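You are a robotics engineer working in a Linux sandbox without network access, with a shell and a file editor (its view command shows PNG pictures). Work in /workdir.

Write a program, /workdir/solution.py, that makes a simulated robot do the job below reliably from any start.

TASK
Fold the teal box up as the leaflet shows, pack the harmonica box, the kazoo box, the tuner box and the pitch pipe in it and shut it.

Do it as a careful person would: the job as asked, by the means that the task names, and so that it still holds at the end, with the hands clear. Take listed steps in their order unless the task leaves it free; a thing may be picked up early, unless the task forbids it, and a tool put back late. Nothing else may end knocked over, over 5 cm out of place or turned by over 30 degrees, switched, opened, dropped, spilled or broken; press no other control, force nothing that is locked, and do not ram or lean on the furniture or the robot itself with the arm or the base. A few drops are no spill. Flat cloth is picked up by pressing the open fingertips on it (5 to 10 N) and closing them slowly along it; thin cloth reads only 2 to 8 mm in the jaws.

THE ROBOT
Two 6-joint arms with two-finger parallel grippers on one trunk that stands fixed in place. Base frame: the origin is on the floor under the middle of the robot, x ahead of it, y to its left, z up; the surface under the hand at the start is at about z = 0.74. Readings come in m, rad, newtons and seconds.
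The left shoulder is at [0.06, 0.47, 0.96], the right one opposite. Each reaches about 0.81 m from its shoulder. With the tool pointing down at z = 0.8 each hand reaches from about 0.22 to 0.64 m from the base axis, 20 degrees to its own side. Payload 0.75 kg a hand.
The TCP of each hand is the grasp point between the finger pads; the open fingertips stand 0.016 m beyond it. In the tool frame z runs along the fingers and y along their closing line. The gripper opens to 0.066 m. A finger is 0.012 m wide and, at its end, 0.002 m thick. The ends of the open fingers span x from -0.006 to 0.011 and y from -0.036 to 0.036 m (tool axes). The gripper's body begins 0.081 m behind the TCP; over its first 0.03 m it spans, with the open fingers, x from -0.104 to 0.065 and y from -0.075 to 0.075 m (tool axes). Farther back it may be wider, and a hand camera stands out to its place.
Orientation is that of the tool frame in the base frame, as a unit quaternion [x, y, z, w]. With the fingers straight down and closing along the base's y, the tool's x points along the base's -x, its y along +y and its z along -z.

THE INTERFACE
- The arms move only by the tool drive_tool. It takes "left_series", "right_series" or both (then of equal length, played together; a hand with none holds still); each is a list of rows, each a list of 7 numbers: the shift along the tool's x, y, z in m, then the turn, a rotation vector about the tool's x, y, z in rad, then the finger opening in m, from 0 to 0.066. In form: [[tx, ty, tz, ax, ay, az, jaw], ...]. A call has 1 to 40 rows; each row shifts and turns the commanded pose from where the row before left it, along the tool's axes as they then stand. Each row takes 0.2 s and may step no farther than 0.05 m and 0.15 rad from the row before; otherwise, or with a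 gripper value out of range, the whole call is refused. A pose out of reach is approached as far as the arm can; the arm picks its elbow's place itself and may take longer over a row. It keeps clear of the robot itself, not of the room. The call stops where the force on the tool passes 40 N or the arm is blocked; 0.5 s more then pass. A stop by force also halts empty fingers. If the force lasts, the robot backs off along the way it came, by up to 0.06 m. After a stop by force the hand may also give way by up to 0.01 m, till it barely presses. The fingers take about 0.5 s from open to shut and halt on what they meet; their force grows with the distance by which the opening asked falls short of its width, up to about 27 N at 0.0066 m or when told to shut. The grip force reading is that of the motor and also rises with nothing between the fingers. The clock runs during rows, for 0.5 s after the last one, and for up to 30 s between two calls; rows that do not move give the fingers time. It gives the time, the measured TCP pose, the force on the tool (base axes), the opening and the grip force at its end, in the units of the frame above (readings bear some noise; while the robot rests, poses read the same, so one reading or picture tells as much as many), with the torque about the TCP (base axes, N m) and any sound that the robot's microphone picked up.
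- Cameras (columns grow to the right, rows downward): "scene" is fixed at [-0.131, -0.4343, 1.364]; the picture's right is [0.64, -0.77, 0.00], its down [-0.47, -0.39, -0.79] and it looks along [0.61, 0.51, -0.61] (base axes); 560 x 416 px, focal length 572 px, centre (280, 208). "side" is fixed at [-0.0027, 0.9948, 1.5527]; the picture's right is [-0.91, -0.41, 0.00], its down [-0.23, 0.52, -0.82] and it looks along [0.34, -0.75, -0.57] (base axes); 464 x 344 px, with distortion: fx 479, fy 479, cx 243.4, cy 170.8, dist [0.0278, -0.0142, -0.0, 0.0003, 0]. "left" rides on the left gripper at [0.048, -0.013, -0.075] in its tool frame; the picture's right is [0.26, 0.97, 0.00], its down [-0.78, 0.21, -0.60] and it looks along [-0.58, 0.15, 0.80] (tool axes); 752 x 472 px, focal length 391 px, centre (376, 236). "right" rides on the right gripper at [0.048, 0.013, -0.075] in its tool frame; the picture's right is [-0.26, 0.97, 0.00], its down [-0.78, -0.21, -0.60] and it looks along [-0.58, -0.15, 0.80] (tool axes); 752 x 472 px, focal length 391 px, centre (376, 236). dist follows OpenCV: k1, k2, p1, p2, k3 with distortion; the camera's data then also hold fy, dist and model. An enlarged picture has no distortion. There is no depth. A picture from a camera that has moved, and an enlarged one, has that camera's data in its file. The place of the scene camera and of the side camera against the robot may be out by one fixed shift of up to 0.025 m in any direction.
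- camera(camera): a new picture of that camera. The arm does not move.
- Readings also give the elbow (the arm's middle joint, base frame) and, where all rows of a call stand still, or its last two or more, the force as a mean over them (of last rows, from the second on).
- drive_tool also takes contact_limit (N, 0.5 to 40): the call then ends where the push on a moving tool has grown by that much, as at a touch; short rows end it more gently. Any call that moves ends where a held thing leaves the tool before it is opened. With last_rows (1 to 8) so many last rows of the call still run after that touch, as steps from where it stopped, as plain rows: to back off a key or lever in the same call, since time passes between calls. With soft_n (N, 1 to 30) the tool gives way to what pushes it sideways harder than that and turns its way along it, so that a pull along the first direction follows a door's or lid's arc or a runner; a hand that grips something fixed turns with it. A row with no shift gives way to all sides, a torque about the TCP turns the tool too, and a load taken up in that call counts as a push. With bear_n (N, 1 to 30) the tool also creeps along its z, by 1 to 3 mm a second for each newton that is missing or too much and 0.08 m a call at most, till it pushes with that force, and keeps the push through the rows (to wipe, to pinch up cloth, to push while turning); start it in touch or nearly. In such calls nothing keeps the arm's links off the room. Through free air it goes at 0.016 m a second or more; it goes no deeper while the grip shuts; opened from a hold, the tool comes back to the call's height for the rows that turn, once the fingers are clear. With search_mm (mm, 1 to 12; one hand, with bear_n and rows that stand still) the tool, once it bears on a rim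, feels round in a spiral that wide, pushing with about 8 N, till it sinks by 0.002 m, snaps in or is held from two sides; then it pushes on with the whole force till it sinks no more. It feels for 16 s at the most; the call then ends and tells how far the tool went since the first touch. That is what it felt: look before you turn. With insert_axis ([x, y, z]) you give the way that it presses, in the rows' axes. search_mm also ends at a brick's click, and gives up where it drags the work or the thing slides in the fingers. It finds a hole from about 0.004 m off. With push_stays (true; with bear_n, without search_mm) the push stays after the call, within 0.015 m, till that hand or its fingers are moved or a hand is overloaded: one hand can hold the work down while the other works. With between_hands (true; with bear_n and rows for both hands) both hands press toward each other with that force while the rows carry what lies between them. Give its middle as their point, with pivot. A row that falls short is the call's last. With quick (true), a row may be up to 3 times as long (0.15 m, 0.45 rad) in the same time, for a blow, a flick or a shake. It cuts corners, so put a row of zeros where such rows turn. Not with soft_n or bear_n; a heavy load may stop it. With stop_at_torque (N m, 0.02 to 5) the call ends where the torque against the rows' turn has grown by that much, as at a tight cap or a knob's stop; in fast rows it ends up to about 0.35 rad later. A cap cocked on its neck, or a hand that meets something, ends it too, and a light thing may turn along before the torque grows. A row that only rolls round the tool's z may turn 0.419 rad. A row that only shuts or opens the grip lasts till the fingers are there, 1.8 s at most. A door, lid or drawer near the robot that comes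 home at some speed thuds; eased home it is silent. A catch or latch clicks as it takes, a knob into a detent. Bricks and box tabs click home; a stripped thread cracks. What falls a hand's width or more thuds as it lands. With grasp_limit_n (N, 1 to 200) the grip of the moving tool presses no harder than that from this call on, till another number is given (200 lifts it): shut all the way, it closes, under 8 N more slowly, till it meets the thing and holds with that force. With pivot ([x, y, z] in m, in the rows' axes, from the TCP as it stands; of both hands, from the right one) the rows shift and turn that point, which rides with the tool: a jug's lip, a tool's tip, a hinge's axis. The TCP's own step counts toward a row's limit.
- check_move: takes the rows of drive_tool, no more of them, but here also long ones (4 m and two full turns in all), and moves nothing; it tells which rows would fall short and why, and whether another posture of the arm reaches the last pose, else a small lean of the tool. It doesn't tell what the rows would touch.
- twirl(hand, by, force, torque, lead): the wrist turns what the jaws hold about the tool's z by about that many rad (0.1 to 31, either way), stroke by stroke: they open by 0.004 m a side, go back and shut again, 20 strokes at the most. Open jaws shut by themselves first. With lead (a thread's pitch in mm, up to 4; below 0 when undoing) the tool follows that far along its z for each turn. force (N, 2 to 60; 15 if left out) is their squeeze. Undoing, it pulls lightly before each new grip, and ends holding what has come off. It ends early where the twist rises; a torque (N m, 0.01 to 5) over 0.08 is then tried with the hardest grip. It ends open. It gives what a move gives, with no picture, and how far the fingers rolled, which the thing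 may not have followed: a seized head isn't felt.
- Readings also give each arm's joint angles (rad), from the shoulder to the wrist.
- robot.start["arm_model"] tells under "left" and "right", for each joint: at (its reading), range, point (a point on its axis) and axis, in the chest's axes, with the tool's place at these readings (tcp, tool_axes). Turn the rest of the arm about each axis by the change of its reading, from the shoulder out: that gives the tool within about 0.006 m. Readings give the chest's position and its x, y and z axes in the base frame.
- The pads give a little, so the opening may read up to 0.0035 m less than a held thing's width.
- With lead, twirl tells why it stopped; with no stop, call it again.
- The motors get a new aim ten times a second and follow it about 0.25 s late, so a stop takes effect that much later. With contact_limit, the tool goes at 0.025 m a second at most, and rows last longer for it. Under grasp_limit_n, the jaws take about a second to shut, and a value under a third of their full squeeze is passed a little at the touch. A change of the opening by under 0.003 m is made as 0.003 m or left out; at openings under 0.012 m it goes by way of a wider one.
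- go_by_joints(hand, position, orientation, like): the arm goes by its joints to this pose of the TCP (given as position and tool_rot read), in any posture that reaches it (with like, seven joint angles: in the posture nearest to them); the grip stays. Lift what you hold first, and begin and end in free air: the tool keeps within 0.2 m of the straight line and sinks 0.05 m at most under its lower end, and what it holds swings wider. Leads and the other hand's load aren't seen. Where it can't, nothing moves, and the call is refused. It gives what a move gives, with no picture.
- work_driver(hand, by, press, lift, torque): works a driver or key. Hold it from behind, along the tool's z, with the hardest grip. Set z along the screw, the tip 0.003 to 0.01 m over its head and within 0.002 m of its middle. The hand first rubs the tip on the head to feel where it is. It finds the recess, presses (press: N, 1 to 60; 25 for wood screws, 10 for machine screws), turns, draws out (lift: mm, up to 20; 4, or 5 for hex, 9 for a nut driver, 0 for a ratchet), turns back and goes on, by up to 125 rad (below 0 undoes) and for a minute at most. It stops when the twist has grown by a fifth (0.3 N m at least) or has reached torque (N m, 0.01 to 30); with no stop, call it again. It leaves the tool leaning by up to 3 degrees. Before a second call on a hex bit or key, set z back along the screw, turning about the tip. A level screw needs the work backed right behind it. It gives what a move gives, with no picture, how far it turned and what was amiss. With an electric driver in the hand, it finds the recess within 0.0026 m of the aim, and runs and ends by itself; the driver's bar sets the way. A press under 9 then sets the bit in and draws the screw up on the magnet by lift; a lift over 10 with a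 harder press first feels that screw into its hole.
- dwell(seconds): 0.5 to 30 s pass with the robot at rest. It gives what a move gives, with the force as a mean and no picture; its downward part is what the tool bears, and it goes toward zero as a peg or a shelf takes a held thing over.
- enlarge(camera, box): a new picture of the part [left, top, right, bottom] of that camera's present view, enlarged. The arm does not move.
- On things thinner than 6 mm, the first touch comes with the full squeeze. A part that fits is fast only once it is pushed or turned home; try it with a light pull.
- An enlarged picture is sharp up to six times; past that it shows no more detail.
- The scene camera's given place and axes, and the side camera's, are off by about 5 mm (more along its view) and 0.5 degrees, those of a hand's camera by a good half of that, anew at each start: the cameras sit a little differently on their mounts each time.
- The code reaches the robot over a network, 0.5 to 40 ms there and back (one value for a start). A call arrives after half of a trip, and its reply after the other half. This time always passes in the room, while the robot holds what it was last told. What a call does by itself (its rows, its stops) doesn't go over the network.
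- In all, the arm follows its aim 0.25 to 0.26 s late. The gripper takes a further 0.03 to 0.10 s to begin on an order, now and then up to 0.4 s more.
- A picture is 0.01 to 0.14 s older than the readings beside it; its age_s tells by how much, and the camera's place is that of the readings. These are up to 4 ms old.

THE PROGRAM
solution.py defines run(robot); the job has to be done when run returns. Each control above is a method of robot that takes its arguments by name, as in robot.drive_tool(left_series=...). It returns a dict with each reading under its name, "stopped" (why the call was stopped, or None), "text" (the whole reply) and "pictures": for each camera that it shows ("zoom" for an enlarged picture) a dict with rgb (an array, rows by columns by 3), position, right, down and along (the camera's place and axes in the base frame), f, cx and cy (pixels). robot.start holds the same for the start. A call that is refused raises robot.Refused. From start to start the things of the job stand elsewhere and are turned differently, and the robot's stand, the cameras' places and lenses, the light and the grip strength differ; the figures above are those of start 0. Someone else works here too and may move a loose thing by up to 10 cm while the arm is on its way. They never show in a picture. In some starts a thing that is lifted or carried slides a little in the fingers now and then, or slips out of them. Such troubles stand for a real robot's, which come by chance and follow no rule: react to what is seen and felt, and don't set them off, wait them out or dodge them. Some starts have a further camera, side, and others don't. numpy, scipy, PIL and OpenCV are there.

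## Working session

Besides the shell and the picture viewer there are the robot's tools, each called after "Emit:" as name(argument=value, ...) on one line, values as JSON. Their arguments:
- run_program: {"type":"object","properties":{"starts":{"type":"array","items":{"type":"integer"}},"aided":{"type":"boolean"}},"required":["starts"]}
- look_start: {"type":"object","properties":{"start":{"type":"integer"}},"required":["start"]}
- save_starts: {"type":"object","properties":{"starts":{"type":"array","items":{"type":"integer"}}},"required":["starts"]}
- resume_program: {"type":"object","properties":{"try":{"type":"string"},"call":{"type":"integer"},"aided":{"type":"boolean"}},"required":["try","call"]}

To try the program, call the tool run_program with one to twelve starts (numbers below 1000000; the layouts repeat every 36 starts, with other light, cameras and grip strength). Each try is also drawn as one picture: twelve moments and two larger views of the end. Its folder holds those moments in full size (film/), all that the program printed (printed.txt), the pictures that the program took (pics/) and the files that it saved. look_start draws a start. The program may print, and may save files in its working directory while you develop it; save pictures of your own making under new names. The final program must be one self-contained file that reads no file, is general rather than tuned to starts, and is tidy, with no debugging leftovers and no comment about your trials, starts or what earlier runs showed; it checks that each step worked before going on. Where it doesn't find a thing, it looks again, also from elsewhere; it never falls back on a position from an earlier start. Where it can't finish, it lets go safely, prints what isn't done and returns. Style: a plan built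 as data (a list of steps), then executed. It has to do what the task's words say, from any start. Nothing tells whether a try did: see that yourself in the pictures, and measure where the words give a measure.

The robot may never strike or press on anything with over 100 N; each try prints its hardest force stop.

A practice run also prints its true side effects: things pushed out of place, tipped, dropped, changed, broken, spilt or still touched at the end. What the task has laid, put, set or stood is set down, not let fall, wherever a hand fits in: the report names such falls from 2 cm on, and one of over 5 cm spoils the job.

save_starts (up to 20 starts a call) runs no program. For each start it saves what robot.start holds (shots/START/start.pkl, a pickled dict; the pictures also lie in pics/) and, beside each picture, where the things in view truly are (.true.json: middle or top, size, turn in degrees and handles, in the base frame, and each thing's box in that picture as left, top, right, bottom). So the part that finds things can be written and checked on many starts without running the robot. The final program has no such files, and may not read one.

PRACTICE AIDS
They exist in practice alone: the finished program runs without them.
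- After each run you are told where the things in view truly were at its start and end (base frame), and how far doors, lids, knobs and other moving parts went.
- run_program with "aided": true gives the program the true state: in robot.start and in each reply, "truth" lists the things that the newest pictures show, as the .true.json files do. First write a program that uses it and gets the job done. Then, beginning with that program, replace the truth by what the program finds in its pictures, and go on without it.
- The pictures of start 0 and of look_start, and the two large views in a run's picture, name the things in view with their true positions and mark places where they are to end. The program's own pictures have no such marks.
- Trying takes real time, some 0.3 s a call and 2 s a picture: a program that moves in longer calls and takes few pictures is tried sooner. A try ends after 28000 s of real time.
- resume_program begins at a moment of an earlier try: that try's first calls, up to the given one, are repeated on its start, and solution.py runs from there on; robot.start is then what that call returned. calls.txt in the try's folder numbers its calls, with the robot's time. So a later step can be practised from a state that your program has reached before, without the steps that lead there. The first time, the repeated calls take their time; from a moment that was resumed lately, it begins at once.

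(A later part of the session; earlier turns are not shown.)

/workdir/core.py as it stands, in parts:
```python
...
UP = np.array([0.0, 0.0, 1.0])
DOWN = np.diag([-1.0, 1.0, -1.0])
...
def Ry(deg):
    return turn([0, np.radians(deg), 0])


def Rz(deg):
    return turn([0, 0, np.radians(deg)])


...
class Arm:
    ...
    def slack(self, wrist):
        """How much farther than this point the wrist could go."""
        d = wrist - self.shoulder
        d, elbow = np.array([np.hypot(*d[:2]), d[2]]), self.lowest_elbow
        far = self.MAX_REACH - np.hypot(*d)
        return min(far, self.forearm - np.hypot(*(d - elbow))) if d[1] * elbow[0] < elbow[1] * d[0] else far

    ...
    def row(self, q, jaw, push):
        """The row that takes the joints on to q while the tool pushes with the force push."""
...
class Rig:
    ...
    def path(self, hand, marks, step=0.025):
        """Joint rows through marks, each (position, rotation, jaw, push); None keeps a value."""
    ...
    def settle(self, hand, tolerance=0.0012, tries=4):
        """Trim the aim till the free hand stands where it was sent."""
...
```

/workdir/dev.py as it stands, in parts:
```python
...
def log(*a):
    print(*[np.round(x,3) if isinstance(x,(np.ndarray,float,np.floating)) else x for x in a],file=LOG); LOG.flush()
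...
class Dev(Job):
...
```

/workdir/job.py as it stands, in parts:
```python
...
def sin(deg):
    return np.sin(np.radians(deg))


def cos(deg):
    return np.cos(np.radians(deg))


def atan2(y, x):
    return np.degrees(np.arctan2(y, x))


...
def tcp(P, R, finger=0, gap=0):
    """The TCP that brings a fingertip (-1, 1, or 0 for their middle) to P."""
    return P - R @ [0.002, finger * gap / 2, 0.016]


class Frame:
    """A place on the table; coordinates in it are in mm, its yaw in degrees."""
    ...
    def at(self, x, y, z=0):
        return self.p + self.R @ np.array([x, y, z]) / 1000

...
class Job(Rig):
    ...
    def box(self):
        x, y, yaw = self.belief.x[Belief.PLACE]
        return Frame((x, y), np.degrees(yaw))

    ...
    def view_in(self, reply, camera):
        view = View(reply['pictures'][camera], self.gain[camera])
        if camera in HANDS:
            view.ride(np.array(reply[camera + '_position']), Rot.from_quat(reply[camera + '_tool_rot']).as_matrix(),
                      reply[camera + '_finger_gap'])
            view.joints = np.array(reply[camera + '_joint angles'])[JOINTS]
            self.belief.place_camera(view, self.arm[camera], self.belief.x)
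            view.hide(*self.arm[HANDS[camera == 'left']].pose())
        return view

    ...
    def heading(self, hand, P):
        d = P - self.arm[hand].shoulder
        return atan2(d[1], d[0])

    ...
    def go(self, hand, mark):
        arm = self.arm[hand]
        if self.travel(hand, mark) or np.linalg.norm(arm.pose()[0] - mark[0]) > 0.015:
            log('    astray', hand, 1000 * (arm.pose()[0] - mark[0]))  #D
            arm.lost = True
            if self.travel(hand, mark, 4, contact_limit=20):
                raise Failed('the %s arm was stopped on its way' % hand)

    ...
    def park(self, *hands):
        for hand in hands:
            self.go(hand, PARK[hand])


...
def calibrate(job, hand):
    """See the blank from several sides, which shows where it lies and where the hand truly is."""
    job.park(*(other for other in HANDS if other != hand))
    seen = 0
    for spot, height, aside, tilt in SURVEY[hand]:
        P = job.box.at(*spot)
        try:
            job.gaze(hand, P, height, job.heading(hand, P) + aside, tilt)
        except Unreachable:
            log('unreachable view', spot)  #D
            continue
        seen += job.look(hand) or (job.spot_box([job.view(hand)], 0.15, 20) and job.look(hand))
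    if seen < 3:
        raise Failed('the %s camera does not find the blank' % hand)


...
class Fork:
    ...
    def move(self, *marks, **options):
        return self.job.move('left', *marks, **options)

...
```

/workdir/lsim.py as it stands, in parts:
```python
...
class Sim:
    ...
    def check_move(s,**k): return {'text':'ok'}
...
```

```bash
cd /workdir && cat core.py
```

```text
import re
from collections import namedtuple

import numpy as np
from scipy.spatial.transform import Rotation as Rot

HANDS = ('left', 'right')
UP = np.array([0.0, 0.0, 1.0])
DOWN = np.diag([-1.0, 1.0, -1.0])
OPEN = 0.066
JOINTS = [0, 1, 3, 4, 5, 6]


def turn(v):
    v = np.asarray(v, float)
    a = np.sqrt(v @ v)
    if a < 1e-12:
        return np.eye(3)
    x, y, z = v / a
    K = np.array([[0, -z, y], [z, 0, -x], [-y, x, 0]])
    return np.eye(3) + np.sin(a) * K + (1 - np.cos(a)) * K @ K


def turn_of(R):
    return Rot.from_matrix(R).as_rotvec()


def unit(v):
    v = np.asarray(v, float)
    return v / np.linalg.norm(v)


def Rx(deg):
    return turn([np.radians(deg), 0, 0])


def Ry(deg):
    return turn([0, np.radians(deg), 0])


def Rz(deg):
    return turn([0, 0, np.radians(deg)])


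def halves(row):
    shift, spin = np.array(row[:3]) / 2, np.array(row[3:6]) / 2
    return [[float(x) for x in np.r_[t, spin, row[6]]] for t in (shift, turn(spin).T @ shift)]


class Unreachable(Exception):
    pass


class Arm:
    """Kinematics of one arm, and the aims that bring it to a pose in spite of its friction."""
    GIVE = np.array([6.5, 3.6, 4.2, 15, 15, 50]) / 1000
    MAX_REACH = 0.596

    def __init__(self, name, start):
        model, chest = start['arm_model'][name], np.array(start['chest position'])
        self.name = name
        self.q0 = np.array(model['at'])[JOINTS]
        self.points = np.array(model['point'])[JOINTS] + chest
        self.axes = np.array([unit(model['axis'][j]) for j in JOINTS])
        self.limits = np.array(model['range'])[JOINTS]
        self.p0 = np.array(model['tcp']) + chest
        self.R0 = Rot.from_matrix(np.array(model['tool_axes']).T).as_matrix()
        self.shoulder = self.points[1]
        elbow = self.chain(np.array([0, self.limits[1, 1] - 0.04, 0, 0, 0, 0]))[3][2] - self.shoulder
        self.lowest_elbow = np.array([np.hypot(*elbow[:2]), elbow[2]])
        self.forearm = np.linalg.norm(self.points[4] - self.points[2])
        self.offset = np.zeros(6)
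        self.q = self.q0.copy()
        self.goal = self.q0.copy()
        self.aim = self.fk(self.q0)
        self.sense = np.zeros(6)
        self.trim = np.zeros(6)
        self.push = np.zeros(3)
        self.jaw = self.jaw_sent = OPEN
        self.lost = False

    def chain(self, q):
        R, t, axes, points = np.eye(3), np.zeros(3), [], []
        for axis, point, angle in zip(self.axes, self.points, q - self.q0):
            axes.append(R @ axis)
            points.append(R @ point + t)
            r = turn(axis * angle)
            t, R = t + R @ (point - r @ point), R @ r
        return R @ self.p0 + t, R @ self.R0, np.array(axes), np.array(points)

    def fk(self, q):
        return self.chain(q)[:2]

    def jacobian(self, q):
        p, R, axes, points = self.chain(q)
        return p, R, np.vstack([np.cross(axes, p - points).T, axes.T])

    def ik(self, p, R, q):
        if np.linalg.norm(p - 0.2 * R[:, 2] - self.shoulder) > self.MAX_REACH:
            raise Unreachable('%s arm: too far' % self.name)
        q = np.array(q, float)
        for _ in range(60):
            p1, R1, J = self.jacobian(q)
            e = np.r_[p - p1, turn_of(R @ R1.T)]
            if np.abs(e).max() < 2e-5:
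                if (q < self.limits[:, 0] + 0.04).any() or (q > self.limits[:, 1] - 0.04).any():
                    raise Unreachable('%s arm: joint at its end %s' % (self.name, q.round(2)))
                return q
            d = np.linalg.solve(J.T @ J + 1e-6 * np.eye(6), J.T @ e)
            q += d * min(1, 0.3 / np.abs(d).max())
        raise Unreachable('%s arm: no posture' % self.name)

    def slack(self, wrist):
        """How much farther than this point the wrist could go."""
        d = wrist - self.shoulder
        d, elbow = np.array([np.hypot(*d[:2]), d[2]]), self.lowest_elbow
        far = self.MAX_REACH - np.hypot(*d)
        return min(far, self.forearm - np.hypot(*(d - elbow))) if d[1] * elbow[0] < elbow[1] * d[0] else far

    def posture(self, p, R):
        """Joint angles for a pose, elbow up and wrist unflipped."""
        d = (p - 0.2 * R[:, 2] - self.shoulder)[:2]
        heading = np.arctan2(d[1], d[0])
        seed = np.array([heading, 0.4, 1.2, 0, 1.5, 0])
        twist = Rot.from_matrix(self.fk(seed)[1].T @ R).as_quat()
        seed[5] = (2 * np.arctan2(twist[2], twist[3]) * np.sign(self.axes[5] @ self.R0[:, 2]) + np.pi) % (2 * np.pi) - np.pi
        return self.ik(p, R, seed) - self.offset

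    def pose(self):
        return self.fk(self.q + self.offset)

    def target(self):
        return self.fk(self.goal + self.offset)

    def lag(self, q):
        """Middle and half width of the band in which each joint comes to rest beside its aim."""
        p, R, axes, points = self.chain(q)
        masses = [(0.8, 0.3 * points[1] + 0.7 * points[2]), (0.9, points[3]), (0.7, p - 0.11 * R[:, 2])]
        load = sum(9.81 * m * np.linalg.norm((c - self.shoulder)[:2]) for m, c in masses)
        half = 0.00205 * load
        return np.array([0, 0.004 + half, 0.008, 0, 0, 0]), np.array([0.002, half, 0.008, 0.003, 0.004, 0.0035])

    def row(self, q, jaw, push):
        """The row that takes the joints on to q while the tool pushes with the force push."""
        self.sense = np.clip(self.sense + (q - self.goal) / 0.002, -1, 1)
        self.goal, self.jaw, self.push = q, jaw, push
        middle, half = self.lag(q)
        torque = self.jacobian(q)[2][:3].T @ push
        sense = self.sense.copy()
        sense[1:3] += (np.sign(torque) - sense)[1:3] * np.clip(-push[2] / 8, 0, 1)
        aim = q - middle + half * sense + self.trim + self.GIVE * torque
        (p0, R0), (p1, R1) = self.aim, self.fk(aim)
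        self.aim = p1, R1
        if abs(jaw - self.jaw_sent) >= 0.003 or jaw in (0, OPEN):
            self.jaw_sent = jaw
        return [float(x) for x in np.r_[R0.T @ (p1 - p0), turn_of(R0.T @ R1), self.jaw_sent]]


class Rig:
    def __init__(self, robot):
        self.robot = robot
        self.arm = {h: Arm(h, robot.start) for h in HANDS}
        self.clicks = 0
        self.note(robot.start)

    def note(self, reply):
        if 'clock' in reply:
            self.last = reply
            self.clicks += sum(line.count('click') for line in reply['text'].splitlines() if line.startswith('heard'))
            for h, arm in self.arm.items():
                arm.q = np.array(reply[h + '_joint angles'])[JOINTS]
        return reply

    def sync(self, hand):
        """Go by the joints to where the hand is, which makes the commanded pose known again."""
        arm = self.arm[hand]
        p, R = arm.fk(arm.q)
        try:
            self.note(self.robot.go_by_joints(hand=hand, position=p.tolist(), orientation=Rot.from_matrix(R).as_quat().tolist(),
                                              like=np.insert(arm.q, 2, 0.0).tolist()))
        except self.robot.Refused:
            arm.goal, arm.lost = arm.q.copy(), True
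            return
        arm.aim, arm.goal, arm.trim, arm.push, arm.lost = (p, R), arm.q.copy(), np.zeros(6), np.zeros(3), False

    def path(self, hand, marks, step=0.025):
        """Joint rows through marks, each (position, rotation, jaw, push); None keeps a value."""
        arm = self.arm[hand]
        (p0, R0), jaw0, push0, q, rows = arm.target(), arm.jaw, arm.push, arm.goal, []
        for mark in marks:
            mark = tuple(mark) + (None,) * (5 - len(mark))
            p, R, jaw, push, pace = (a if m is None else m for m, a in zip(mark, (p0, R0, jaw0, push0, step)))
            p, push, w = np.asarray(p, float), np.asarray(push, float), turn_of(R @ R0.T)
            n = max(1, int(np.ceil(max(np.linalg.norm(p - p0) / pace, np.linalg.norm(w) / min(0.1 if pace < 0.03 else 0.14, pace * 10),
                                       np.linalg.norm(push - push0) / 6))))
            for k in range(n):
                swing = np.abs(arm.ik(p0 + (p - p0) * (k + 1) / n, turn(w * (k + 1) / n) @ R0, q + arm.offset) - arm.offset - q).max()
                for u in np.linspace(k, k + 1, 2 + int(swing / 0.22))[1:] / n:
                    q = arm.ik(p0 + (p - p0) * u, turn(w * u) @ R0, q + arm.offset) - arm.offset
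                    rows.append((q, jaw0 + (jaw - jaw0) * u, push0 + (push - push0) * u))
            p0, R0, jaw0, push0 = p, R, jaw, push
        return rows

    def play(self, paths, holding=False, **options):
        """Send rows to the hands; gives the reason if they were stopped."""
        n = max(len(rows) for rows in paths.values())
        done = 0
        while done < n:
            before = {h: dict(vars(self.arm[h])) for h in paths}
            series, sent = {h + '_series': [] for h in paths}, []
            while done < n and len(sent) < 39:
                rows = {h: self.arm[h].row(*way[min(done, len(way) - 1)]) for h, way in paths.items()}
                long = any(np.linalg.norm(r[:3]) > 0.049 or np.linalg.norm(r[3:6]) > 0.149 for r in rows.values())
                for h, r in rows.items():
                    series[h + '_series'] += halves(r) if long else [r]
                done += 1
                sent += [done] * (1 + long)
            verdict = self.robot.check_move(**series)['text']
            if 'short' in verdict:
                for h in paths:
                    vars(self.arm[h]).update(before[h])
                raise Unreachable(verdict)
            stopped = self.note(self.robot.drive_tool(**series, **options))['stopped']
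            if stopped:
                self.take_up([h for h in HANDS if h in paths or h + ' hand' in stopped])
                row = re.search(r'in row (\d+)', stopped)
                if holding or 'held thing' not in stopped or not row:
                    return stopped
                done = sent[int(row.group(1)) - 1]

    def take_up(self, halted):
        """A stop takes the aims of both hands back to where they are; one that was only pressing is made to press again."""
        for hand in halted:
            arm = self.arm[hand]
            arm.aim = arm.fk(arm.q - arm.lag(arm.q)[0])
            arm.goal, arm.trim, arm.push, arm.lost = arm.q.copy(), np.zeros(6), np.zeros(3), True
        for hand in set(HANDS) - set(halted):
            arm = self.arm[hand]
            arm.aim = arm.fk(arm.q)
            if arm.push.any():
                self.play({hand: [(arm.goal, arm.jaw, arm.push)]})

    def move(self, hand, *marks, step=0.025, **options):
        return self.play({hand: self.path(hand, marks, step)}, **options)

    def travel(self, hand, mark, slower=1, **options):
        """Go through free air, joint by joint, to a mark."""
        arm = self.arm[hand]
        if arm.lost:
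            self.sync(hand)
        q0, q1 = arm.goal, arm.posture(*mark[:2])
        way = [arm.fk(q0 + (q1 - q0) * u) for u in np.linspace(0, 1, 11)]
        n = 1 + int(10 * max(max(np.linalg.norm(b[0] - a[0]) / 0.035, np.linalg.norm(turn_of(b[1] @ a[1].T)) / 0.11)
                             for a, b in zip(way, way[1:])))
        n = max(n, 1 + int(np.abs(q1 - q0)[1:3].max() / 0.06)) * slower
        floor, rows = min(way[0][0][2], way[-1][0][2]), []
        for u in np.arange(1, n + 1) / n:
            q = q0 + (q1 - q0) * u
            p, R = arm.fk(q)
            rows.append((arm.ik(np.r_[p[:2], floor], R, q) if p[2] < floor - 0.001 else q, mark[2], np.zeros(3)))
        return self.play({hand: rows}, **options)

    def both(self, left, right, step=0.025):
        return self.play({'left': self.path('left', left, step), 'right': self.path('right', right, step)})

    def freeze(self, hand, push):
        """Leave a hand where it has got to, held there mostly by the friction of its joints."""
        arm = self.arm[hand]
        arm.goal, arm.sense, arm.trim = arm.q.copy(), np.zeros(6), np.zeros(6)
        self.play({hand: [(arm.goal, arm.jaw, -push * UP)]})

    def settle(self, hand, tolerance=0.0012, tries=4):
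        """Trim the aim till the free hand stands where it was sent."""
        arm = self.arm[hand]
        goal = arm.goal.copy()
        for _ in range(tries):
            miss = arm.target()[0] - arm.pose()[0]
            if np.linalg.norm(miss) < tolerance:
                break
            d = goal - arm.q
            d[:3] = np.linalg.solve(arm.jacobian(arm.q)[2][:3, :3], miss)
            d[3:] = 0
            middle, half = arm.lag(goal)
            onward = np.where(np.abs(d) > 0.0012, np.sign(d), arm.sense)
            arm.trim = np.clip(arm.trim + np.where(onward * arm.sense > 0, 0.9, 0.6) * d, -0.02, 0.02)
            arm.sense = onward
            self.play({hand: [(goal, arm.jaw, arm.push)]})
```

```bash
cd /workdir && awk '{print substr($0,1,170)}' runs/062_start26/calls.txt | sed -n 375,470p
```

```text
375 353.2 s check_move
376 354.2 s drive_tool
377 354.2 s check_move
378 355.4 s drive_tool
379 355.4 s check_move
380 357.9 s drive_tool
381 358.0 s check_move
382 360.6 s drive_tool
383 360.6 s check_move
384 361.8 s drive_tool
385 362.8 s dwell
386 362.8 s camera
387 363.1 s check_move
388 364.6 s drive_tool
389 365.7 s dwell
390 365.7 s camera
391 366.0 s check_move
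392 368.6 s drive_tool
393 368.7 s check_move
394 373.2 s drive_tool
395 373.2 s check_move
396 374.4 s drive_tool
397 374.4 s check_move
398 375.1 s drive_tool
399 375.2 s check_move
400 375.9 s drive_tool
401 375.9 s check_move
402 376.7 s drive_tool
403 376.7 s check_move
404 377.4 s drive_tool
405 377.5 s check_move
406 379.0 s drive_tool
407 379.1 s check_move
408 379.8 s drive_tool
409 379.9 s check_move
410 383.8 s drive_tool
411 383.8 s check_move
412 384.6 s drive_tool
413 384.6 s check_move
414 385.3 s drive_tool
415 385.4 s check_move
416 386.1 s drive_tool
417 386.1 s check_move
418 386.9 s drive_tool
419 386.9 s check_move
420 389.2 s drive_tool
421 389.4 s check_move
422 390.2 s go_by_joints
423 390.2 s check_move
424 391.2 s drive_tool
425 391.2 s check_move
426 392.9 s drive_tool
427 393.0 s check_move
428 396.9 s drive_tool
429 397.7 s go_by_joints
430 397.7 s check_move
431 398.7 s drive_tool
432 398.7 s check_move
433 400.7 s drive_tool
434 400.7 s check_move
435 405.7 s drive_tool
436 405.7 s check_move
437 407.6 s drive_tool
438 408.7 s dwell
439 408.7 s camera
440 409.0 s check_move
441 410.9 s drive_tool
442 411.0 s check_move
443 414.6 s drive_tool
444 415.6 s dwell
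445 415.6 s camera
446 415.9 s check_move
447 417.6 s drive_tool
448 418.6 s dwell
449 418.6 s camera
450 418.9 s check_move
451 421.4 s drive_tool
452 421.5 s check_move
453 426.0 s drive_tool
454 426.1 s check_move
455 427.2 s drive_tool
456 427.2 s check_move
457 427.9 s drive_tool
458 428.0 s check_move
459 428.7 s drive_tool
460 428.7 s check_move
461 429.5 s drive_tool
462 429.5 s check_move
463 430.2 s drive_tool
464 430.3 s check_move
465 431.8 s drive_tool
466 431.9 s check_move
467 432.6 s drive_tool
468 432.7 s check_move
469 436.6 s drive_tool
470 436.6 s check_move
```

```bash
cd /workdir && cat dev.py; cat exp.py; cat mk.sh; grep -l "meet the other" runs/*/log.txt runs/*/printed.txt 2>/dev/null | head -20
```

```text
import pickle,os,traceback,time
_P=dict(kv.split('=') for kv in os.environ.get('PAR','').split())
def PAR(k,v): return float(_P.get(k,v))
LOG=open('log.txt','w')
def log(*a):
    print(*[np.round(x,3) if isinstance(x,(np.ndarray,float,np.floating)) else x for x in a],file=LOG); LOG.flush()
SH={'left side':'LS','right side':'RS','front wall':'FW','back wall':'BW','left front ear':'LF','right front ear':'RF','left back ear':'LB','right back ear':'RB','wall top':'WT','inner wall':'IW','lid':'LID','lid flap':'FL','left lid wing':'LW','right lid wing':'RW'}
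RESCUE=False
class Dev(Job):
    def __init__(s,robot):
        s.truth={}; s.cur=set(); s.seen={}; s.n=0; s.local=getattr(robot,'local',False) is True; s.rec=[]
        Job.__init__(s,robot)
    def note(s,r):
        for t in r.get('truth',[]): s.truth[t['name']]=t
        if 'truth' in r: s.cur={t['name'] for t in r['truth']}
        if r.get('pictures'): s.pics=r['pictures']
        if r['stopped']: log('   STOP',r['stopped'][:110])
        for l in r['text'].split('\n'):
            if l.startswith(('heard','TOUCH','CLICK')): log('   SOUND',l[:120])
        return Job.note(s,r)
    def cam(s,c):
        if not s.local: s.view(c)
    def view(s,c):
        v=Job.view(s,c); s.n+=1
        if s.local:
            v.crossings=lambda at,normal,reach:np.zeros((len(at),4)); return v
        s.rec.append(dict(camera=c,reply={k:x for k,x in s.last.items() if k not in('pictures','text')},picture={k:x for k,x in s.pics[c].items() if k!='rgb'},x=s.belief.x.copy(),P=s.belief.P.astype(np.float32)))
        return v
    def dump(s):
        if not s.local: pickle.dump(dict(rec=s.rec,gain=s.gain,start={k:x for k,x in s.robot.start.items() if k!='pictures'}),open('rec.pkl','wb'))
    def true_x(s):
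        x=s.belief.x.copy()
        if 'teal box' in s.cur: t=s.truth['teal box']; x[24:27]=[*t['centre'][:2],np.radians(t['yaw'])]
        for k,n in enumerate(CREASES):
            if 'teal box '+n in s.cur: x[27+k]=np.radians(s.truth['teal box '+n]['now'])
        return x
    def state(s,tag,extra=''):
        o=[]
        if 'teal box' in s.truth:
            t=s.truth['teal box']; at=np.array([t['centre'][0]*1000,t['centre'][1]*1000,t['yaw']])
            if np.abs(at-s.seen.get('at',0)).max()>2: s.seen['at']=at; o.append('box %d,%d,%d'%tuple(at))
            if t['tilt']: o.append('tilt%d'%t['tilt'])
        for k,v in SH.items():
            if 'teal box '+k in s.truth:
                a=s.truth['teal box '+k]['now']
                if abs(a-s.seen.get(v,0))>2.5: s.seen[v]=a; o.append('%s=%.0f'%(v,a))
        log('%.0f'%s.last['clock'],tag,*o,extra)
    def felt(s,h): a=s.arm[h]; return '%s F%s miss%s'%(h[0],np.round(s.box.R.T@s.last[h+'_ft_force']).astype(int),np.round(1000*s.box.R.T@(a.pose()[0]-a.target()[0])).astype(int))
    def snap(s):
        if 'RESUME' in globals():
            for c in s.gain:
                if c not in HANDS:
                    v=s.first[c]; u=v.pixels(s.box.at(0,-50,30))[0]; w=v.f*0.15/v.pixels(s.box.at(0,-50,30))[1]
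                    s.note(s.robot.enlarge(camera=c,box=[int(max(0,u[0]-w)),int(max(0,u[1]-w*.75)),int(u[0]+w),int(u[1]+w*.75)]))
    def trouble(s,e): s.state('TROUBLE',' | '.join('%s:%d'%(f.name,f.lineno) for f in traceback.extract_tb(e.__traceback__)[1:])+' '+repr(e)[:300])
    def tell(s,*a):
        Job.tell(s,*a)
        if s.local: s.belief.x=s.true_x()
    def look(s,hand,*creases):
        if s.local: s.belief.x=s.true_x()
        ok=Job.look(s,hand,*creases); view,fit=s.shown
        if s.local: s.belief.x=s.true_x(); s.belief.x[:24]=0; s.arm['left'].offset=s.arm['right'].offset=np.zeros(6)
        else: s.rec[-1].update(creases=creases,ok=ok)
        d=s.true_x()-s.belief.x if 'teal box' in s.cur else 0*fit.x; e=-np.degrees(d[27:41]); e[2]+=e[1]; e[1]=0; sd=np.degrees(np.sqrt(np.diag(fit.P))[27:41])
        arm=s.arm[hand]; G=np.zeros((3,47)); G[:,Belief.ARM[hand].start:Belief.ARM[hand].start+6]=arm.jacobian(arm.q)[2][:3]; G[:2,24:26]=-np.eye(2)
        s.state('look%d %s%s %d/%d'%(s.n,hand[0],'' if ok else ' BAD' if not fit.good else ' UNSEEN',fit.found.sum(),len(fit.found)),
            '| '+' '.join('%s=%.0f~%.1f'%(SH[c],s.angle(c),sd[CREASES.index(c)]) for c in creases)+' sd%.1f'%(1000*np.sqrt(np.diag(G@fit.P@G.T).max()))+
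            (' err %.0f,%.0f,%.0f '%(-1000*d[24],-1000*d[25],-np.degrees(d[26]))+' '.join('%s%+.0f'%(SH[c],x) for c,x in zip(CREASES,e) if abs(x)>(2 if c in creases else 6)) if 'teal box' in s.cur and not s.local else ''))
        if RESCUE and ok and not s.local and 'teal box' in s.cur and s.last['clock']>60:
            for c in creases:
                k=CREASES.index(c)
                if abs(e[k])>7: log('   RESCUE',c); s.expect(c,s.angle(c)-e[k],2)
        return ok
    def report_board(s):
        if 'goods board' in s.truth:
            t=s.truth['goods board']; log('board at',s.board.p[:2],s.board.yaw,'err',1000*(s.board.p[:2]-t['centre'][:2]),(s.board.yaw-t['yaw'])%180-90)
    def report_good(s,name,F,merit,cell):
        t=s.truth.get(name)
        log('   spot%d %s cell %d merit %.2f'%(s.n,name,cell*1000,merit),*(('err',(1000*(F.p[:2]-t['centre'][:2])).round(0),round((F.yaw-t['yaw'])%180-90),'z',t['centre'][2],'tilt',t['tilt']) if t else (F.p,F.yaw)))
_find_board,_spot_good=find_board,spot_good
def local_board(job):
    t=job.truth['goods board']; job.board=Frame(t['centre'],t['yaw']+90)
    for x in (-70,70): job.gaze('right',job.board.at(x,0),190,tilt=-5)
    job.park('right'); job.report_board(); job.edge=min(job.board.solid(300,130,8)[:,0].min(),job.box.all(footprint(job))[:,0].min())
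def spot_good(job,name,views,near,*a):
    if not job.local: return _spot_good(job,name,views,near,*a)
    t=job.truth[name]; return resting_at(job,np.array(t['centre']),near.yaw if 'pipe' in name else near.yaw+(t['yaw']-near.yaw)%180-90)
def run(robot):
    job,plan=resume(robot) if 'RESUME' in globals() else (Dev(robot),list(enumerate(PLAN)))
    if job.local and 'setup' in globals(): plan=setup(job,plan)
    try:
        for k,(what,place,step,*args) in [p for p in plan if p[0]<=PAR('last',LAST)]:
            if job.local and step is find_board: step=local_board
            job.seen.clear(); job.state('== %d %s'%(k,what))
            ok=carry_out(job,what,place,step,*args); job.dump()
            if not ok: raise Failed(what)
        job.seen.clear(); job.state('== END')
    except Exception as e:
        log('FAILED',' | '.join('%s:%d'%(f.name,f.lineno) for f in traceback.extract_tb(e.__traceback__)),repr(e)[:400]); job.seen.clear(); job.state('== END')
    job.dump()
    for h in HANDS: log(h,1000*job.belief.x[Belief.ARM[h]].round(4))
LAST=99
if "first" in _P: TRIES=int(PAR("tries",1))
def setup(job,plan):
    first=int(PAR('first',0))
    if not first: return plan
    f={}
    if first>5: f.update(LS=PAR('S',81),RS=PAR('S',81)+2,LB=-7,RB=-10)
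    if first>7: f.update(LF=77,RF=77)
    if first>10: f.update(LS=(90,82),RS=(90,82),LF=(90,77),RF=(90,77),FW=(90,45),WT=(90,50),IW=(90,55))
    if first>12: f.update(LB=87,RB=87)
    if first>15: f.update(LW=91,RW=91,FL=52)
    if first>16: f.update(BW=33)
    f.update({k:PAR(k,0) for k in('BW','LID','LB','RB') if k in _P})
    if 'FW' in _P: f.update(FW=PAR('FW',0),WT=PAR('WT',0),IW=PAR('IW',0))
    if first>10: job.robot.latch()
    job.robot.setfold(**f); job.note(job.robot.reply()); job.belief.x=job.true_x(); job.park('right','left'); local_board(job); job.robot.trace=int(PAR('trace',0))
    return [p for p in plan if first<=p[0] and p[0] not in eval(_P.get('skip','[]'))]
cat core.py see.py job.py dev.py exp.py > solution.py
[ -n "$1" ] && OMP_NUM_THREADS=1 OPENBLAS_NUM_THREADS=1 python3 lsim.py $1 ${2:-0}
true
runs/009_start2/log.txt
runs/054_start18/log.txt
runs/054_start49/log.txt
runs/026_start2/printed.txt
runs/062_start26/printed.txt
```

```bash
cd /workdir && grep -h "meet the other" runs/054_start18/log.txt runs/054_start49/log.txt | cut -c1-420; sed -n 608,1010p job.py
```

```text
610 TROUBLE close_front:1387 | curl_inner_wall:1357 | pin:1415 | bear:856 | go:833 | travel:260 | play:221 Unreachable('right hand would fall short: row 4, 5 (row 4: the arm would meet the other arm; short by 0.017 m and 0.07 rad; no clear posture reaches the last pose from here; it does with the tool turned by [-0.052, -0.209, -0.14] rad about the base axes)')
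616 TROUBLE close_front:1387 | curl_inner_wall:1357 | pin:1415 | bear:856 | go:833 | travel:260 | play:221 Unreachable('right hand would fall short: row 5 (row 5: the arm would meet the other arm; short by 0.019 m and 0.087 rad; no clear posture reaches the last pose from here; it does with the tool turned by [-0.07, -0.209, -0.14] rad about the base axes)')
1620 TROUBLE close_front:1387 | curl_inner_wall:1357 | pin:1415 | bear:856 | go:833 | travel:260 | play:221 Unreachable('right hand would fall short: row 6 (row 6: the arm would meet the other arm; short by 0.014 m and 0.087 rad; another posture of the arm reaches the last pose)')

def front_section(wall, top, inner, r):
    """Outer face of the front wall, the wall top and the inner wall up to r, in the front's section."""
    p, points = np.array([0, 1.5]), []
    for angle, length in ((wall, 48.1), (wall + top, 6.9), (wall + top + inner, r)):
        along, out = np.array([-cos(angle), sin(angle)]), np.array([-sin(angle), -cos(angle)])
        points += [p + 1.5 * out + u * length * along for u in np.linspace(0, 1, 25)]
        p = p + length * along
    return np.array(points)


def push_front_over(job, box, wall, top):
    """The right fingertips take the front up and over while the left hand holds the floor down."""
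    F, leaning = box.sub(-66, -76.5, 90), box.R @ Rx(-25) @ Rz(-90) @ DOWN
    heading = max(F.yaw - 12, job.heading('right', F.p) + 11)

    def anchor(z, push=0, pace=None):
        return tcp(box.at(-45, 15, z), leaning), leaning, 0, -push * UP, pace

    def on(u, z, tilt, push=(0, 0), corner=1):
        R = Rz(heading) @ Ry(-tilt) @ Rz(180) @ DOWN
        return F.at(u, 0, z) - R @ [0.002 + 0.005 * corner, 0, 0.016], R, 0, F.R @ [push[0], 0, -push[1]]

    def under(wall, top, inner, depth, tilt, inward=0, down=0, clear=0):
        total = wall + top + inner
        slope, corner = min(180 - total, 73 + tilt), np.sign(180 - tilt - total)
        spot = front_section(wall, top, inner, 46.8)[-1] - (depth + 5 - 5 * corner) * np.array([cos(slope), sin(slope)])
        return on(*(spot + clear * np.array([-sin(slope), cos(slope)])), tilt, (inward, down), corner)

    def follow(keys):
        for pair in zip(keys, keys[1:]):
            job.move('right', *[under(*key) for key in between(pair, 6)])
            job.state('  up %d,%d' % tuple(pair[1][:2]), job.felt('right'))  #D

    def lift_edge(u, depth):
        """Slide the fingertips along the table under the low edge, and bend the front up till they fit well under it."""
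        z = job.bear('right', lambda z, push=0, pace=None: (*on(u - 23, z, 25, (0, push), -1), pace), 0, 0, 60)
        job.move('right', (*on(u - 9, z + 1.5, 25, corner=-1), 0.007))
        job.state('  under', job.felt('right'))  #D
        follow([(wall, top, 0, depth, 25, 0, 0), (wall + 14, top + 19, 9, depth, 28, 2, -2), (42, top + 18, 8, depth, 30, 2, -1),
                (16, top + 2, 0, depth, 25, 0, 0)])

    job.bear('left', anchor, 4, 23, 86)
    edge, depth = front_section(wall, top, 0, 46.8)[-1], 20
    if edge[1] < 23:
        lift_edge(edge[0], edge[1] - 6)
        wall, top = 15, top + 2
        edge = front_section(wall, top, 0, 46.8)[-1]
        job.move('right', on(edge[0] - 20, edge[1] - 14, 25))
    else:
        job.go('right', on(min(-50, edge[0] - 14), 70 + wall, 25))
    first = (wall, top, 0, depth, 25, 0, 0)
    job.move('right', under(*first, 14) if wall + top > 75 else on(edge[0] - 14, edge[1] - depth + 4, 25))
    job.settle('right')
    job.move('right', under(*first))
    more = next((more for more in range(0, 12, 2) if job.can('right', [under(89, 86, 10, depth, 40 + more)], 0.02)), 12)
    top = min(top + 16, 78)
    upright = 87, max(55, top + 4), 9, depth, 43 + more / 2, 3, 4
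    follow([first, (min(wall + 26, 72), top, 6, depth, 32, 4, -1), (88, top, 6, depth, 45, 4, 0), upright])
    if job.too_high('right') < -9:
        raise Failed('the fingertips have missed the front')
    follow([upright, (84, 84, 10, depth, 40 + more, -1, 8)])
    job.move('left', STILL, anchor(16))
    job.freeze('right', 3)


def pinched(job):
    """Where the box is while the left hand pinches its front."""
    job.expect_box(Frame(job.tip('left'), job.box.yaw).sub(-66, 73, 0), 0.005)
    job.expect(FRONT_SHUT)
    job.gaze('right', job.box.at(-70, -60, 30), 120)
    job.look('right')
    job.park('right')
    return job.box


def curl_inner_wall(job):
    """The left hand takes the front over from the right one, rolls the inner wall down and squeezes it home."""
    box = job.box
    job.move('left', (box.at(-30, 45, 85),), (box.at(20, 45, 90),), (box.at(20, 20, 110), box.R @ DOWN, OPEN))
    for shift in (0.005, 0.015):
        job.stir(shift)
        job.expect(FRONT_HELD)
        if job.look('left'):
            break
    job.expect(FRONT_AJAR[2])
    box = job.box
    fork, clicks = Fork(job, box.sub(66, -76.5, 90), 1), job.clicks

    def on(wall, top, inner, lean, clear, down, higher=0):
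        P = front_section(wall, top, inner, 24)
        d = (P - P[-1]).T
        depth, width = np.array([sin(lean), cos(lean)]) @ d, np.array([-cos(lean), sin(lean)]) @ d
        span = (width - TAPER * depth)[depth >= -1].max()
        return fork.mark(1, P[-1, 0], P[-1, 1] + higher, lean, span + max(clear, 0), span + clear, (0, down))

    def astride(lean, gap, z, jaw, down=0):
        depth = (51 - z) / cos(lean) - gap * sin(lean)
        return fork.mark(1, -1.5 + (gap + TAPER * depth) * cos(lean) - depth * sin(lean), z, lean, gap, jaw, (0, down))

    def seat():
        fork.move(astride(5, job.gap('left'), 14, 0))
        fork.move(astride(16, job.gap('left'), 12, 0, 8))
        job.state('  seat', 'gap %.1f z %.1f' % (job.gap('left'), fork.tip(1)[1]))  #D

    keys = [(89, 78, 8, -16, 8, 0), (88, 82, 10, -16, 1, 5.5), (85, 84, 10, -16, 0, 6.5), (87, 90, 20, -5, 0, 9),
            (88, 90, 34, 0, -2, 10), (90, 90, 52, 9, -4, 7.5)]
    fork.move((box.at(66, 10, 125), fork.mark(0, 0, 0, 5, 0)[1], 0.04))
    job.snap(), job.state('  freed', job.felt('right'))  #D
    fork.move(on(*keys[0], 50), on(*keys[0], 18))
    job.settle('left')
    job.snap(), job.state('  above', job.felt('right'))  #D
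    fork.move(on(*keys[0]), *[on(*key) for key in between(keys[:2], 4)], grasp_limit_n=200)
    job.snap(), job.state('  taken', 'gap %.1f %s %s' % (job.gap('left'), job.felt('left'), job.felt('right')))  #D
    job.rise('right', 0.018)
    job.move('right', (job.arm['right'].target()[0] + box.R @ [-0.02, -0.07, 0.04],))
    job.park('right')
    for attempt in range(3):
        fork.move(*[on(*key) for key in between([keys[1], (85 - 3 * attempt, *keys[2][1:])], 3)])
        job.state('  eased', 'gap %.1f' % job.gap('left'))  #D
        fork.move(*[on(*key) for key in between(keys[2:], 5)])
        job.state('  down', 'z %.1f' % fork.tip(1)[1])  #D
        if fork.tip(1)[1] < 36:
            break
        fork.move(*[on(*key) for key in between(keys[:0:-1], 2)])
    else:
        raise Failed('the inner wall catches on the ears')
    for _ in range(5):
        job.state('  curl', 'gap %.1f' % job.gap('left'))  #D
        gap = job.gap('left')
        if gap < 12:
            break
        fork.move(*[astride(16, gap + 3, 12, gap + 3)] * 2)
        job.state('  low', 'z %.1f' % fork.tip(1)[1])  #D
        fork.move(*[astride(16 - 11 * u, max(9, gap - 12 * u), 12 + 4 * u, 0) for u in np.linspace(0, 1, 7)])
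    if not 5 < job.gap('left') < 12:
        raise Failed('the fingers do not have both walls between them')
    seat()
    for aside in (5, 8, 2):
        if job.clicks > clicks:
            break
        pin(job, pinched(job).sub(0, aside, 0), -60, 53, 29, 62)
        job.state('  pinned', job.felt('right')), job.snap()  #D
        fork.move(astride(16, 16, 12, 16), *[astride(2, 13, 14, 13)] * 2)
        job.settle('left', 0.004, 2)
        job.state('  loose', job.felt('left'))  #D
        if job.clicks == clicks:
            fork.move(*[astride(2, 9, 14, 0)] * 2)
            seat()
        unpin(job)
    p, R = job.arm['left'].target()
    upright = fork.mark(0, 0, 0, 0, 0)[1]
    fork.move((p, R, 0.016, np.zeros(3)), (p, R, 0.03), (p + 0.008 * UP, upright, OPEN), (None,), (p + 0.085 * UP,))


def front_state(wall, inner, sides, ears):
    return {'front wall': wall, 'inner wall': inner, 'left side': sides, 'right side': sides, 'left front ear': ears, 'right front ear': ears}


FRONT_SHUT = front_state((90, 2), (179, 3), (89, 2), (90, 1))
FRONT_HELD = front_state((85, 4), (100, 10), (87, 4), (91, 4))
FRONT_AJAR = [front_state((wall, 12), (inner, 15), (80, 5), (79, 6)) for wall, inner in ((10, 18), (45, 45), (45, 80), (52, 112))]


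def front_is_shut(job):
    return job.angle('front wall') > 82 and job.angle('inner wall') > 168


def close_front(job):
    if not front_is_shut(job):
        job.inspect('left', (0, -115, 20), 'front wall', 'inner wall', height=110, heading=0)
        box, wall, top = job.box, job.angle('front wall'), job.angle('inner wall')
        job.expect(FRONT_AJAR[1])
        try:
            push_front_over(job, box, wall, top)
            job.snap()  #D
            curl_inner_wall(job)
        except (Failed, Unreachable, job.robot.Refused) as trouble:
            job.trouble(trouble)  #D
            let_go(job)
    job.stir()
    job.tell('left', (0, -80, 30), 130, FRONT_SHUT, *FRONT_AJAR)
    job.inspect('left', (0, -75, 30), 'front wall', height=110, heading=0)
    if not front_is_shut(job):
        raise Failed('the inner wall is not in its slots')


def seat_tabs(job):
    """Press the wall top flat, which drives the tabs home."""
    box = job.box
    R = box.R @ Rz(-90) @ DOWN

    for x in (53, -53):
        job.bear('left', lambda z, push=0, pace=None: (tcp(box.at(x, -72.5, z), R), R, 0, -push * UP, pace), 52, 29, 30)
        job.rise('left', 0.03)
    job.stir(0.001)
    job.inspect('left', (0, -75, 30), 'front wall', height=110, heading=0)
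    if job.angle('front wall') < 82:
        raise Failed('the front wall has sprung open')


def pin(job, box, x, height=51, force=17, tilt=40):
    """The right fingertips hold the box down by its wall top."""
    R = box.R @ Rz(75) @ Ry(-tilt) @ DOWN

    def on(z, push=0, pace=None):
        return box.at(x, -73, z) - R @ [0.007, 0, 0.016], R, 0, -push * UP, pace
    job.bear('right', on, height, force, 40)


def unpin(job):
    job.rise('right', 0.06)
    job.park('right')


def sweep_ear(job, sx, wanted=85.5):
    """Push a back ear round with the shut fingertips."""
    name = SIDE[sx] + 'back ear'

    def on(a, z=33, clear=0):
        along, out = np.array([-sx * sin(a), cos(a)]), np.array([sx * cos(a), sin(a)])
        R = box.R @ DOWN
        return tcp(box.at(*(np.array([96.5 * sx, 73.3]) + 38 * along + (12 + clear) * out), z), R), R, 0

    for goal in (173, 176, 179, None):
        job.inspect('left', (sx * 85, 80, 25), name, height=100, heading=-60)
        box, start = job.box, job.angle(name)
        if start > (wanted if goal else 84):
            return
        if goal is None:
            raise Failed('the %s springs back' % name)
        pin(job, box, 20)
        job.go('left', on(start, 85, 7))
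        job.move('left', on(start, 56, 7))
        job.settle('left')
        job.move('left', on(start, 33, 7), *[on(a) for a in np.linspace(start, goal, 2 + int((goal - start) / 9))])
        job.state('  swept')  #D
        job.move('left', *[on(a) for a in np.linspace(goal, 82, 8)], on(82, 85))
        unpin(job)
        job.stir()
        job.expect({name: (86, 10)})


# ---- the back and the lid ----

def back_section(wall, lid, flap, r, off=1.5):
    """A point r along the flap, off from its middle toward its outer face, in the box's y and z."""
    def along(a):
        return np.array([cos(a), sin(a)])
    return [76.5, 1.5] + 48 * along(wall) + 143 * along(wall + lid) + r * along(wall + lid + flap) + off * along(wall + lid + flap - 90)


def lid_state(wall, lid, flap):
    return {'back wall': wall, 'lid': lid, 'lid flap': flap}


LID_SHUT = lid_state((88, 3), (92, 4), (87, 3))
LID_AJAR = [lid_state((wall, 10), (lid, 12), (flap, 10)) for wall, lid, flap in ((45, 10, 55), (45, 40, 62), (70, 50, 62), (85, 75, 90))]
BACK_OPEN = [{'back wall': (wall, 8), 'lid': (lid, 4 + lid / 5)} for wall, lid in ((32, 1), (22, 18), (8, 38), (2, 1))]


def raise_back(job):
    """Lift the lid by its flap, then get the fingertips under it and push the back wall upright."""
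    job.inspect('left', (0, 230, 30), 'lid flap', height=130, heading=0)
    box, flap = job.box, job.angle('lid flap')
    fork, R = Fork(job, box.sub(0, 0, -90), -1), box.R @ Rx(-50) @ Rz(-90) @ DOWN

    def on(wall, lid, bent, gap, r=20):
        y, z = back_section(wall, lid, bent, r, 0)
        return fork.mark(0, -y, z, wall + lid + bent - 90, gap)

    def under(wall, radius, push=0):
        P = box.at(10, 76.5 + radius * cos(wall), 1.5 + radius * sin(wall))
        return P - R @ [-0.005, 0, 0.016], R, 0, box.R @ [0, -push * sin(wall), push * cos(wall)]

    def lift():
        y, held = back_section(0, 0, flap, 22, 0)[0], max(flap, 58)
        job.go('left', fork.mark(0, -y, 90, -25, 50))
        fork.move(fork.mark(0, -y, 55, -25, 50))
        job.settle('left')
        fork.move(fork.mark(0, 3 - y, 22, -25, 50))
        fork.move(on(0, 0, held, 0), on(0, 0, held, 0), grasp_limit_n=200)
        keys = [(0, 0, held), (22, 8, flap), (62, 6, flap - 10), (24, 0, flap)]
        fork.move(*[on(*key, 0) for key in between(keys[:3], 6)], holding=True)
        job.state('  lifted', 'gap %.1f' % job.gap('left'))  #D
        fork.move(*[on(*key, 0) for key in between(keys[2:], 6)], on(24, 0, flap, 45), on(24, 0, flap, 45), on(24, 0, flap, 45, 70))
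        job.state('  lowered')  #D

    pin(job, box, 10)
    if back_section(job.angle('back wall'), job.angle('lid'), 0, 0)[1] < 50:
        lift()
    job.go('left', under(32, 270))
    job.move('left', under(12, 215), under(12, 170))
    job.move('left', *[under(*key) for key in between([(12, 170, 0), (50, 170, 2), (96, 168, 2)], 6)])
    job.state('  upright')  #D
    job.move('left', *[under(*key) for key in between([(96, 168, 2), (30, 170, 0)], 8)], under(30, 240))
    job.park('left')
    unpin(job)
    job.stir()
    job.tell('right', (0, 60, 30), 130, *BACK_OPEN)
    job.inspect('right', (0, 60, 30), 'back wall', 'lid', height=130)
    if job.angle('back wall') < 15:
        job.park('right')
        for sx in SIDE:
            sweep_ear(job, sx, 88)
        raise Failed('the back wall has not risen')


def shut_lid(job):
    """The left hand brings the lid over; the right one bends the flap in and presses the lid home."""
    job.inspect('right', (0, 60, 30), 'back wall', 'lid', height=130)
    job.park('right')
    box, wall, lid, flap, x = job.box, job.angle('back wall') - 8, job.angle('lid'), job.angle('lid flap'), -20
    R, across = box.R @ Rx(40) @ DOWN, np.array([cos(40), sin(40)])

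    def left(P, push=(0, 0, 0), pace=None, tilt=40, jaw=0.06):
        Q = box.R @ Rx(-tilt) @ Rz(90) @ DOWN
        return tcp(box.at(*P), Q), Q, jaw, box.R @ push, pace

    def on_lid(wall, lid, clear=0):
        a = wall + lid
        tilt = np.interp(a, [100, 140], [55, 48])
        spot = back_section(wall, lid, 0, -28, 1.5 + 5 * abs(cos(a - tilt)) + clear)
        return left((38, *spot), 2 * np.array([0, -sin(a), cos(a)]), None, tilt, 0)

    def right(middle, push=(0, 0)):
        return tcp(box.at(x, *middle), R), R, 0.031, box.R @ [0, *push]

    def astride(lid, bent, inward=0, down=0, clear=0):
        return right(back_section(90, lid, bent, 19) + 16.5 * across + clear * np.array([-sin(40), cos(40)]), (inward, -down))

    def tuck(keys, more=0):
        job.both(*zip(*[(left((x, 82 - more, 42), (0, -key[2], 0)), astride(*key)) for key in between(keys, 4)]))
        job.state('  tuck', 'left %.1f miss %s' % (box.local(job.tip('left'))[1], (1000 * box.R.T @ (job.arm['right'].target()[0] - job.arm['right'].pose()[0])).round(1)))  #D
        return job.too_high('right')

    def pressing(y, z, gap, down):
        Q = box.R @ Rx(22) @ DOWN
        return tcp(box.at(x, y, z), Q, 1, gap / 1000), Q, gap / 1000, -down * UP, 0.005

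    def bring_over():
        pin(job, box, 20)
        start = on_lid(wall, lid)
        job.go('left', (start[0] + box.R @ [0, 0.05, 0.09], *start[1:3]))
        job.move('left', (start[0] + box.R @ [0, 0.03, 0],), start)
        keys = [(wall, lid), (max(wall, 60), lid + 4), (90, min(lid + 10, 53)), (90, 53)]
        job.move('left', *[on_lid(*key) for key in between(keys, 5)])
        job.state('  over')  #D
        job.move('right', STILL, (job.arm['right'].target()[0] + box.R @ [0, -0.04, 0.025],), right((-130, 130)), astride(54, flap, clear=18))
        job.settle('right')
        job.move('right', astride(54, flap), astride(55, flap + 8, 0, 1), astride(56, flap + 16, 1, 2))
        job.state('  both')  #D
        job.move('left', on_lid(90, 54, 20), left((35, 70, 140)), left((20, 110, 80)), left((x, 100, 42)))

    def tuck_flap():
        tuck([(56, flap + 16, 1, 2), (60, 92, 4, 3), (66, 118, 6, 3)])
        more = np.clip(box.local(job.tip('left'))[1] - 83, 0, 8)
        for _ in range(3):
            if tuck([(66, 118, 6, 3), (76, 114, 6, 3), (81, 104, 5, 3)], more) < 5:
                break
            more += 3
            tuck([(78, 110, 5, 3), (66, 118, 6, 2)], more)
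        job.both([left((x, 82, 42))], [pressing(-37, 75, 31, 2), pressing(-38, 75, 46, 2), *[pressing(-39, 75, 62, 2)] * 2])
        job.state('  opened')  #D

    tucked = wall + lid > 152
    if tucked:
        job.go('left', left((x, 110, 110)))
        job.move('left', left((x, 100, 42)))
    else:
        job.expect(LID_AJAR[1])
        bring_over()
    job.settle('left')
    job.move('left', left((x, 82, 42), pace=0.006))
    job.state('  behind')  #D
    if tucked:
        job.go('right', pressing(-39, 100, 62, 0))
    else:
        tuck_flap()
    job.both([left((x, 82, 42), pace=0.001), left((x, 79, 42), (0, -2, 0), 0.001)], [pressing(-42, 51, 62, 8)])
    job.state('  pressed', 'tip %s' % box.local(job.tip('right', 1)).round(1))  #D
    job.move('left', left((x, 100, 42)), left((0, 110, 100)))
    job.rise('right', 0.06)
    job.park('left', 'right')
    job.stir()
    job.expect({'left lid wing': (91, 3), 'right lid wing': (91, 3)})
    job.tell('left', (0, 20, 50), 200, LID_SHUT, *LID_AJAR)
    job.park('left')
    job.inspect('right', (0, 0, 30), 'lid', height=180)
    job.park('right')
    if job.angle('back wall') + job.angle('lid') < 175:
        raise Failed('the lid stands open')


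# ---- the goods ----

# Width, length and height (mm), the colour to go by, the place in the box, how far the hand may lean there,
# how far before its middle the thing may be gripped, and how far before or behind its place it may lie.
GOODS = {'harmonica box': ((34, 108, 23), hue_score(0, 18), (53, 5), 33, 8, (-10, 18)),
         'kazoo box': ((30, 100, 22), hue_score(57, 14), (7, 5), 33, 8, (-10, 18)),
         'tuner box': ((44, 62, 22), hue_score(220, 22), (-46, 35), 33, 17, (-8, 12)),
         'pitch pipe': ((48, 48, 19), metal_score, (-46, -34), 18, 0, (-9, 7))}
```

```bash
cd /workdir && cat > exp_margin.py <<'EOF'
def margin(job,hand,rows,toward):
    """mm that the rows may be shifted toward a direction before the arms meet (None: other reason)."""
    R=Rot.from_quat(job.last[hand+'_tool_rot']).as_matrix()
    def meets(d):
        r=[list(x) for x in rows]; r[0][:3]=[float(v) for v in np.array(r[0][:3])+R.T@(toward*d/1000)]
        return 'other arm' in job.robot.check_move(**{hand+'_series':r})['text']
    lo,hi=-32,96
    while hi-lo>2:
        m=(lo+hi)/2
        if meets(m): hi=m
        else: lo=m
    return lo
def run(robot):
    job=Dev(robot); box=Frame((0.374,0.201),0); side=83
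    job.park('right','left')
    for sx in (-1,1):
        def on(a, gap, higher=0):
            def axes(tilt, a):
                up, inward = np.array([sx * cos(tilt), 0, sin(tilt)]), np.array([-sx * sin(tilt), 0, cos(tilt)])
                return up, np.array([0, -cos(a), 0]) + sin(a) * inward
            tilt = np.interp(a, [-8, 70], [side, min(side + 3, 86)])
            up, x = axes(np.interp(a, [-8, 70], [87, tilt]), min(a, 145))
            R = box.R @ np.array([sx * x, np.cross(-up, sx * x), -up]).T
            up, out = axes(tilt, a)
            return tcp(box.at(*([sx * 96.5, -73.3, 1.5 + higher] + 29 * up + 35 * out)), R), R, gap / 1000
        P=box.at(-sx*70,-165,12)
        nat=job.heading('right',P); far=np.linalg.norm((P-job.arm['right'].shoulder)[:2]); l0=np.degrees(np.arcsin(np.clip((far-0.57)/0.2,0,0.68)))
        log('sx',sx,'natural',nat,l0)
        job.go('right',(P+0.12*UP-[0,0.1,0],DOWN,0))
        job.go('left',on(-11,0,60)); job.move('left',on(-11,0,20))
        arm=job.arm['left']; keep=dict(vars(arm))
        rows=[arm.row(*w) for w in job.path('left',[on(a,0,4) for a in np.linspace(-11,160,20)],0.04)]
        vars(arm).update(keep)
        log('rows',len(rows))
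        for head,lean,roll in ((nat,l0,0),(nat,l0+10,0),(nat,l0+20,0),(75,25,0),(75,35,0),(90,25,0),(90,35,0),(75,35,180),(nat,l0,180),(nat,l0,90),(nat,l0,-90)):
            R=Rz(head)@Ry(-lean)@Rz(roll)@DOWN
            try:
                job.go('right',(tcp(P+[0,-0.05,0.06],R),R,0)); job.move('right',(tcp(P,R),R,0)); job.settle('right')
            except Unreachable as e:
                log('unreachable',head,lean,roll,repr(e)[:150]); continue
            d=P-box.at(sx*96,-100); base=atan2(d[1],d[0])
            log('head %.0f lean %.0f roll %.0f slack %.0f'%(head,lean,roll,1000*job.arm['right'].slack(tcp(P,R)-0.2*R[:,2])),
                [margin(job,'left',rows[:40],np.array([cos(base+k),sin(base+k),0])) for k in (-40,0,40)])
            job.move('right',(tcp(P+[0,-0.05,0.06],R),R,0))
        job.move('left',on(-11,0,60)); job.park('left','right')
EOF
cat core.py see.py job.py dev.py exp_margin.py > solution.py; python3 -c "import solution"
```

```text
(no output)
```

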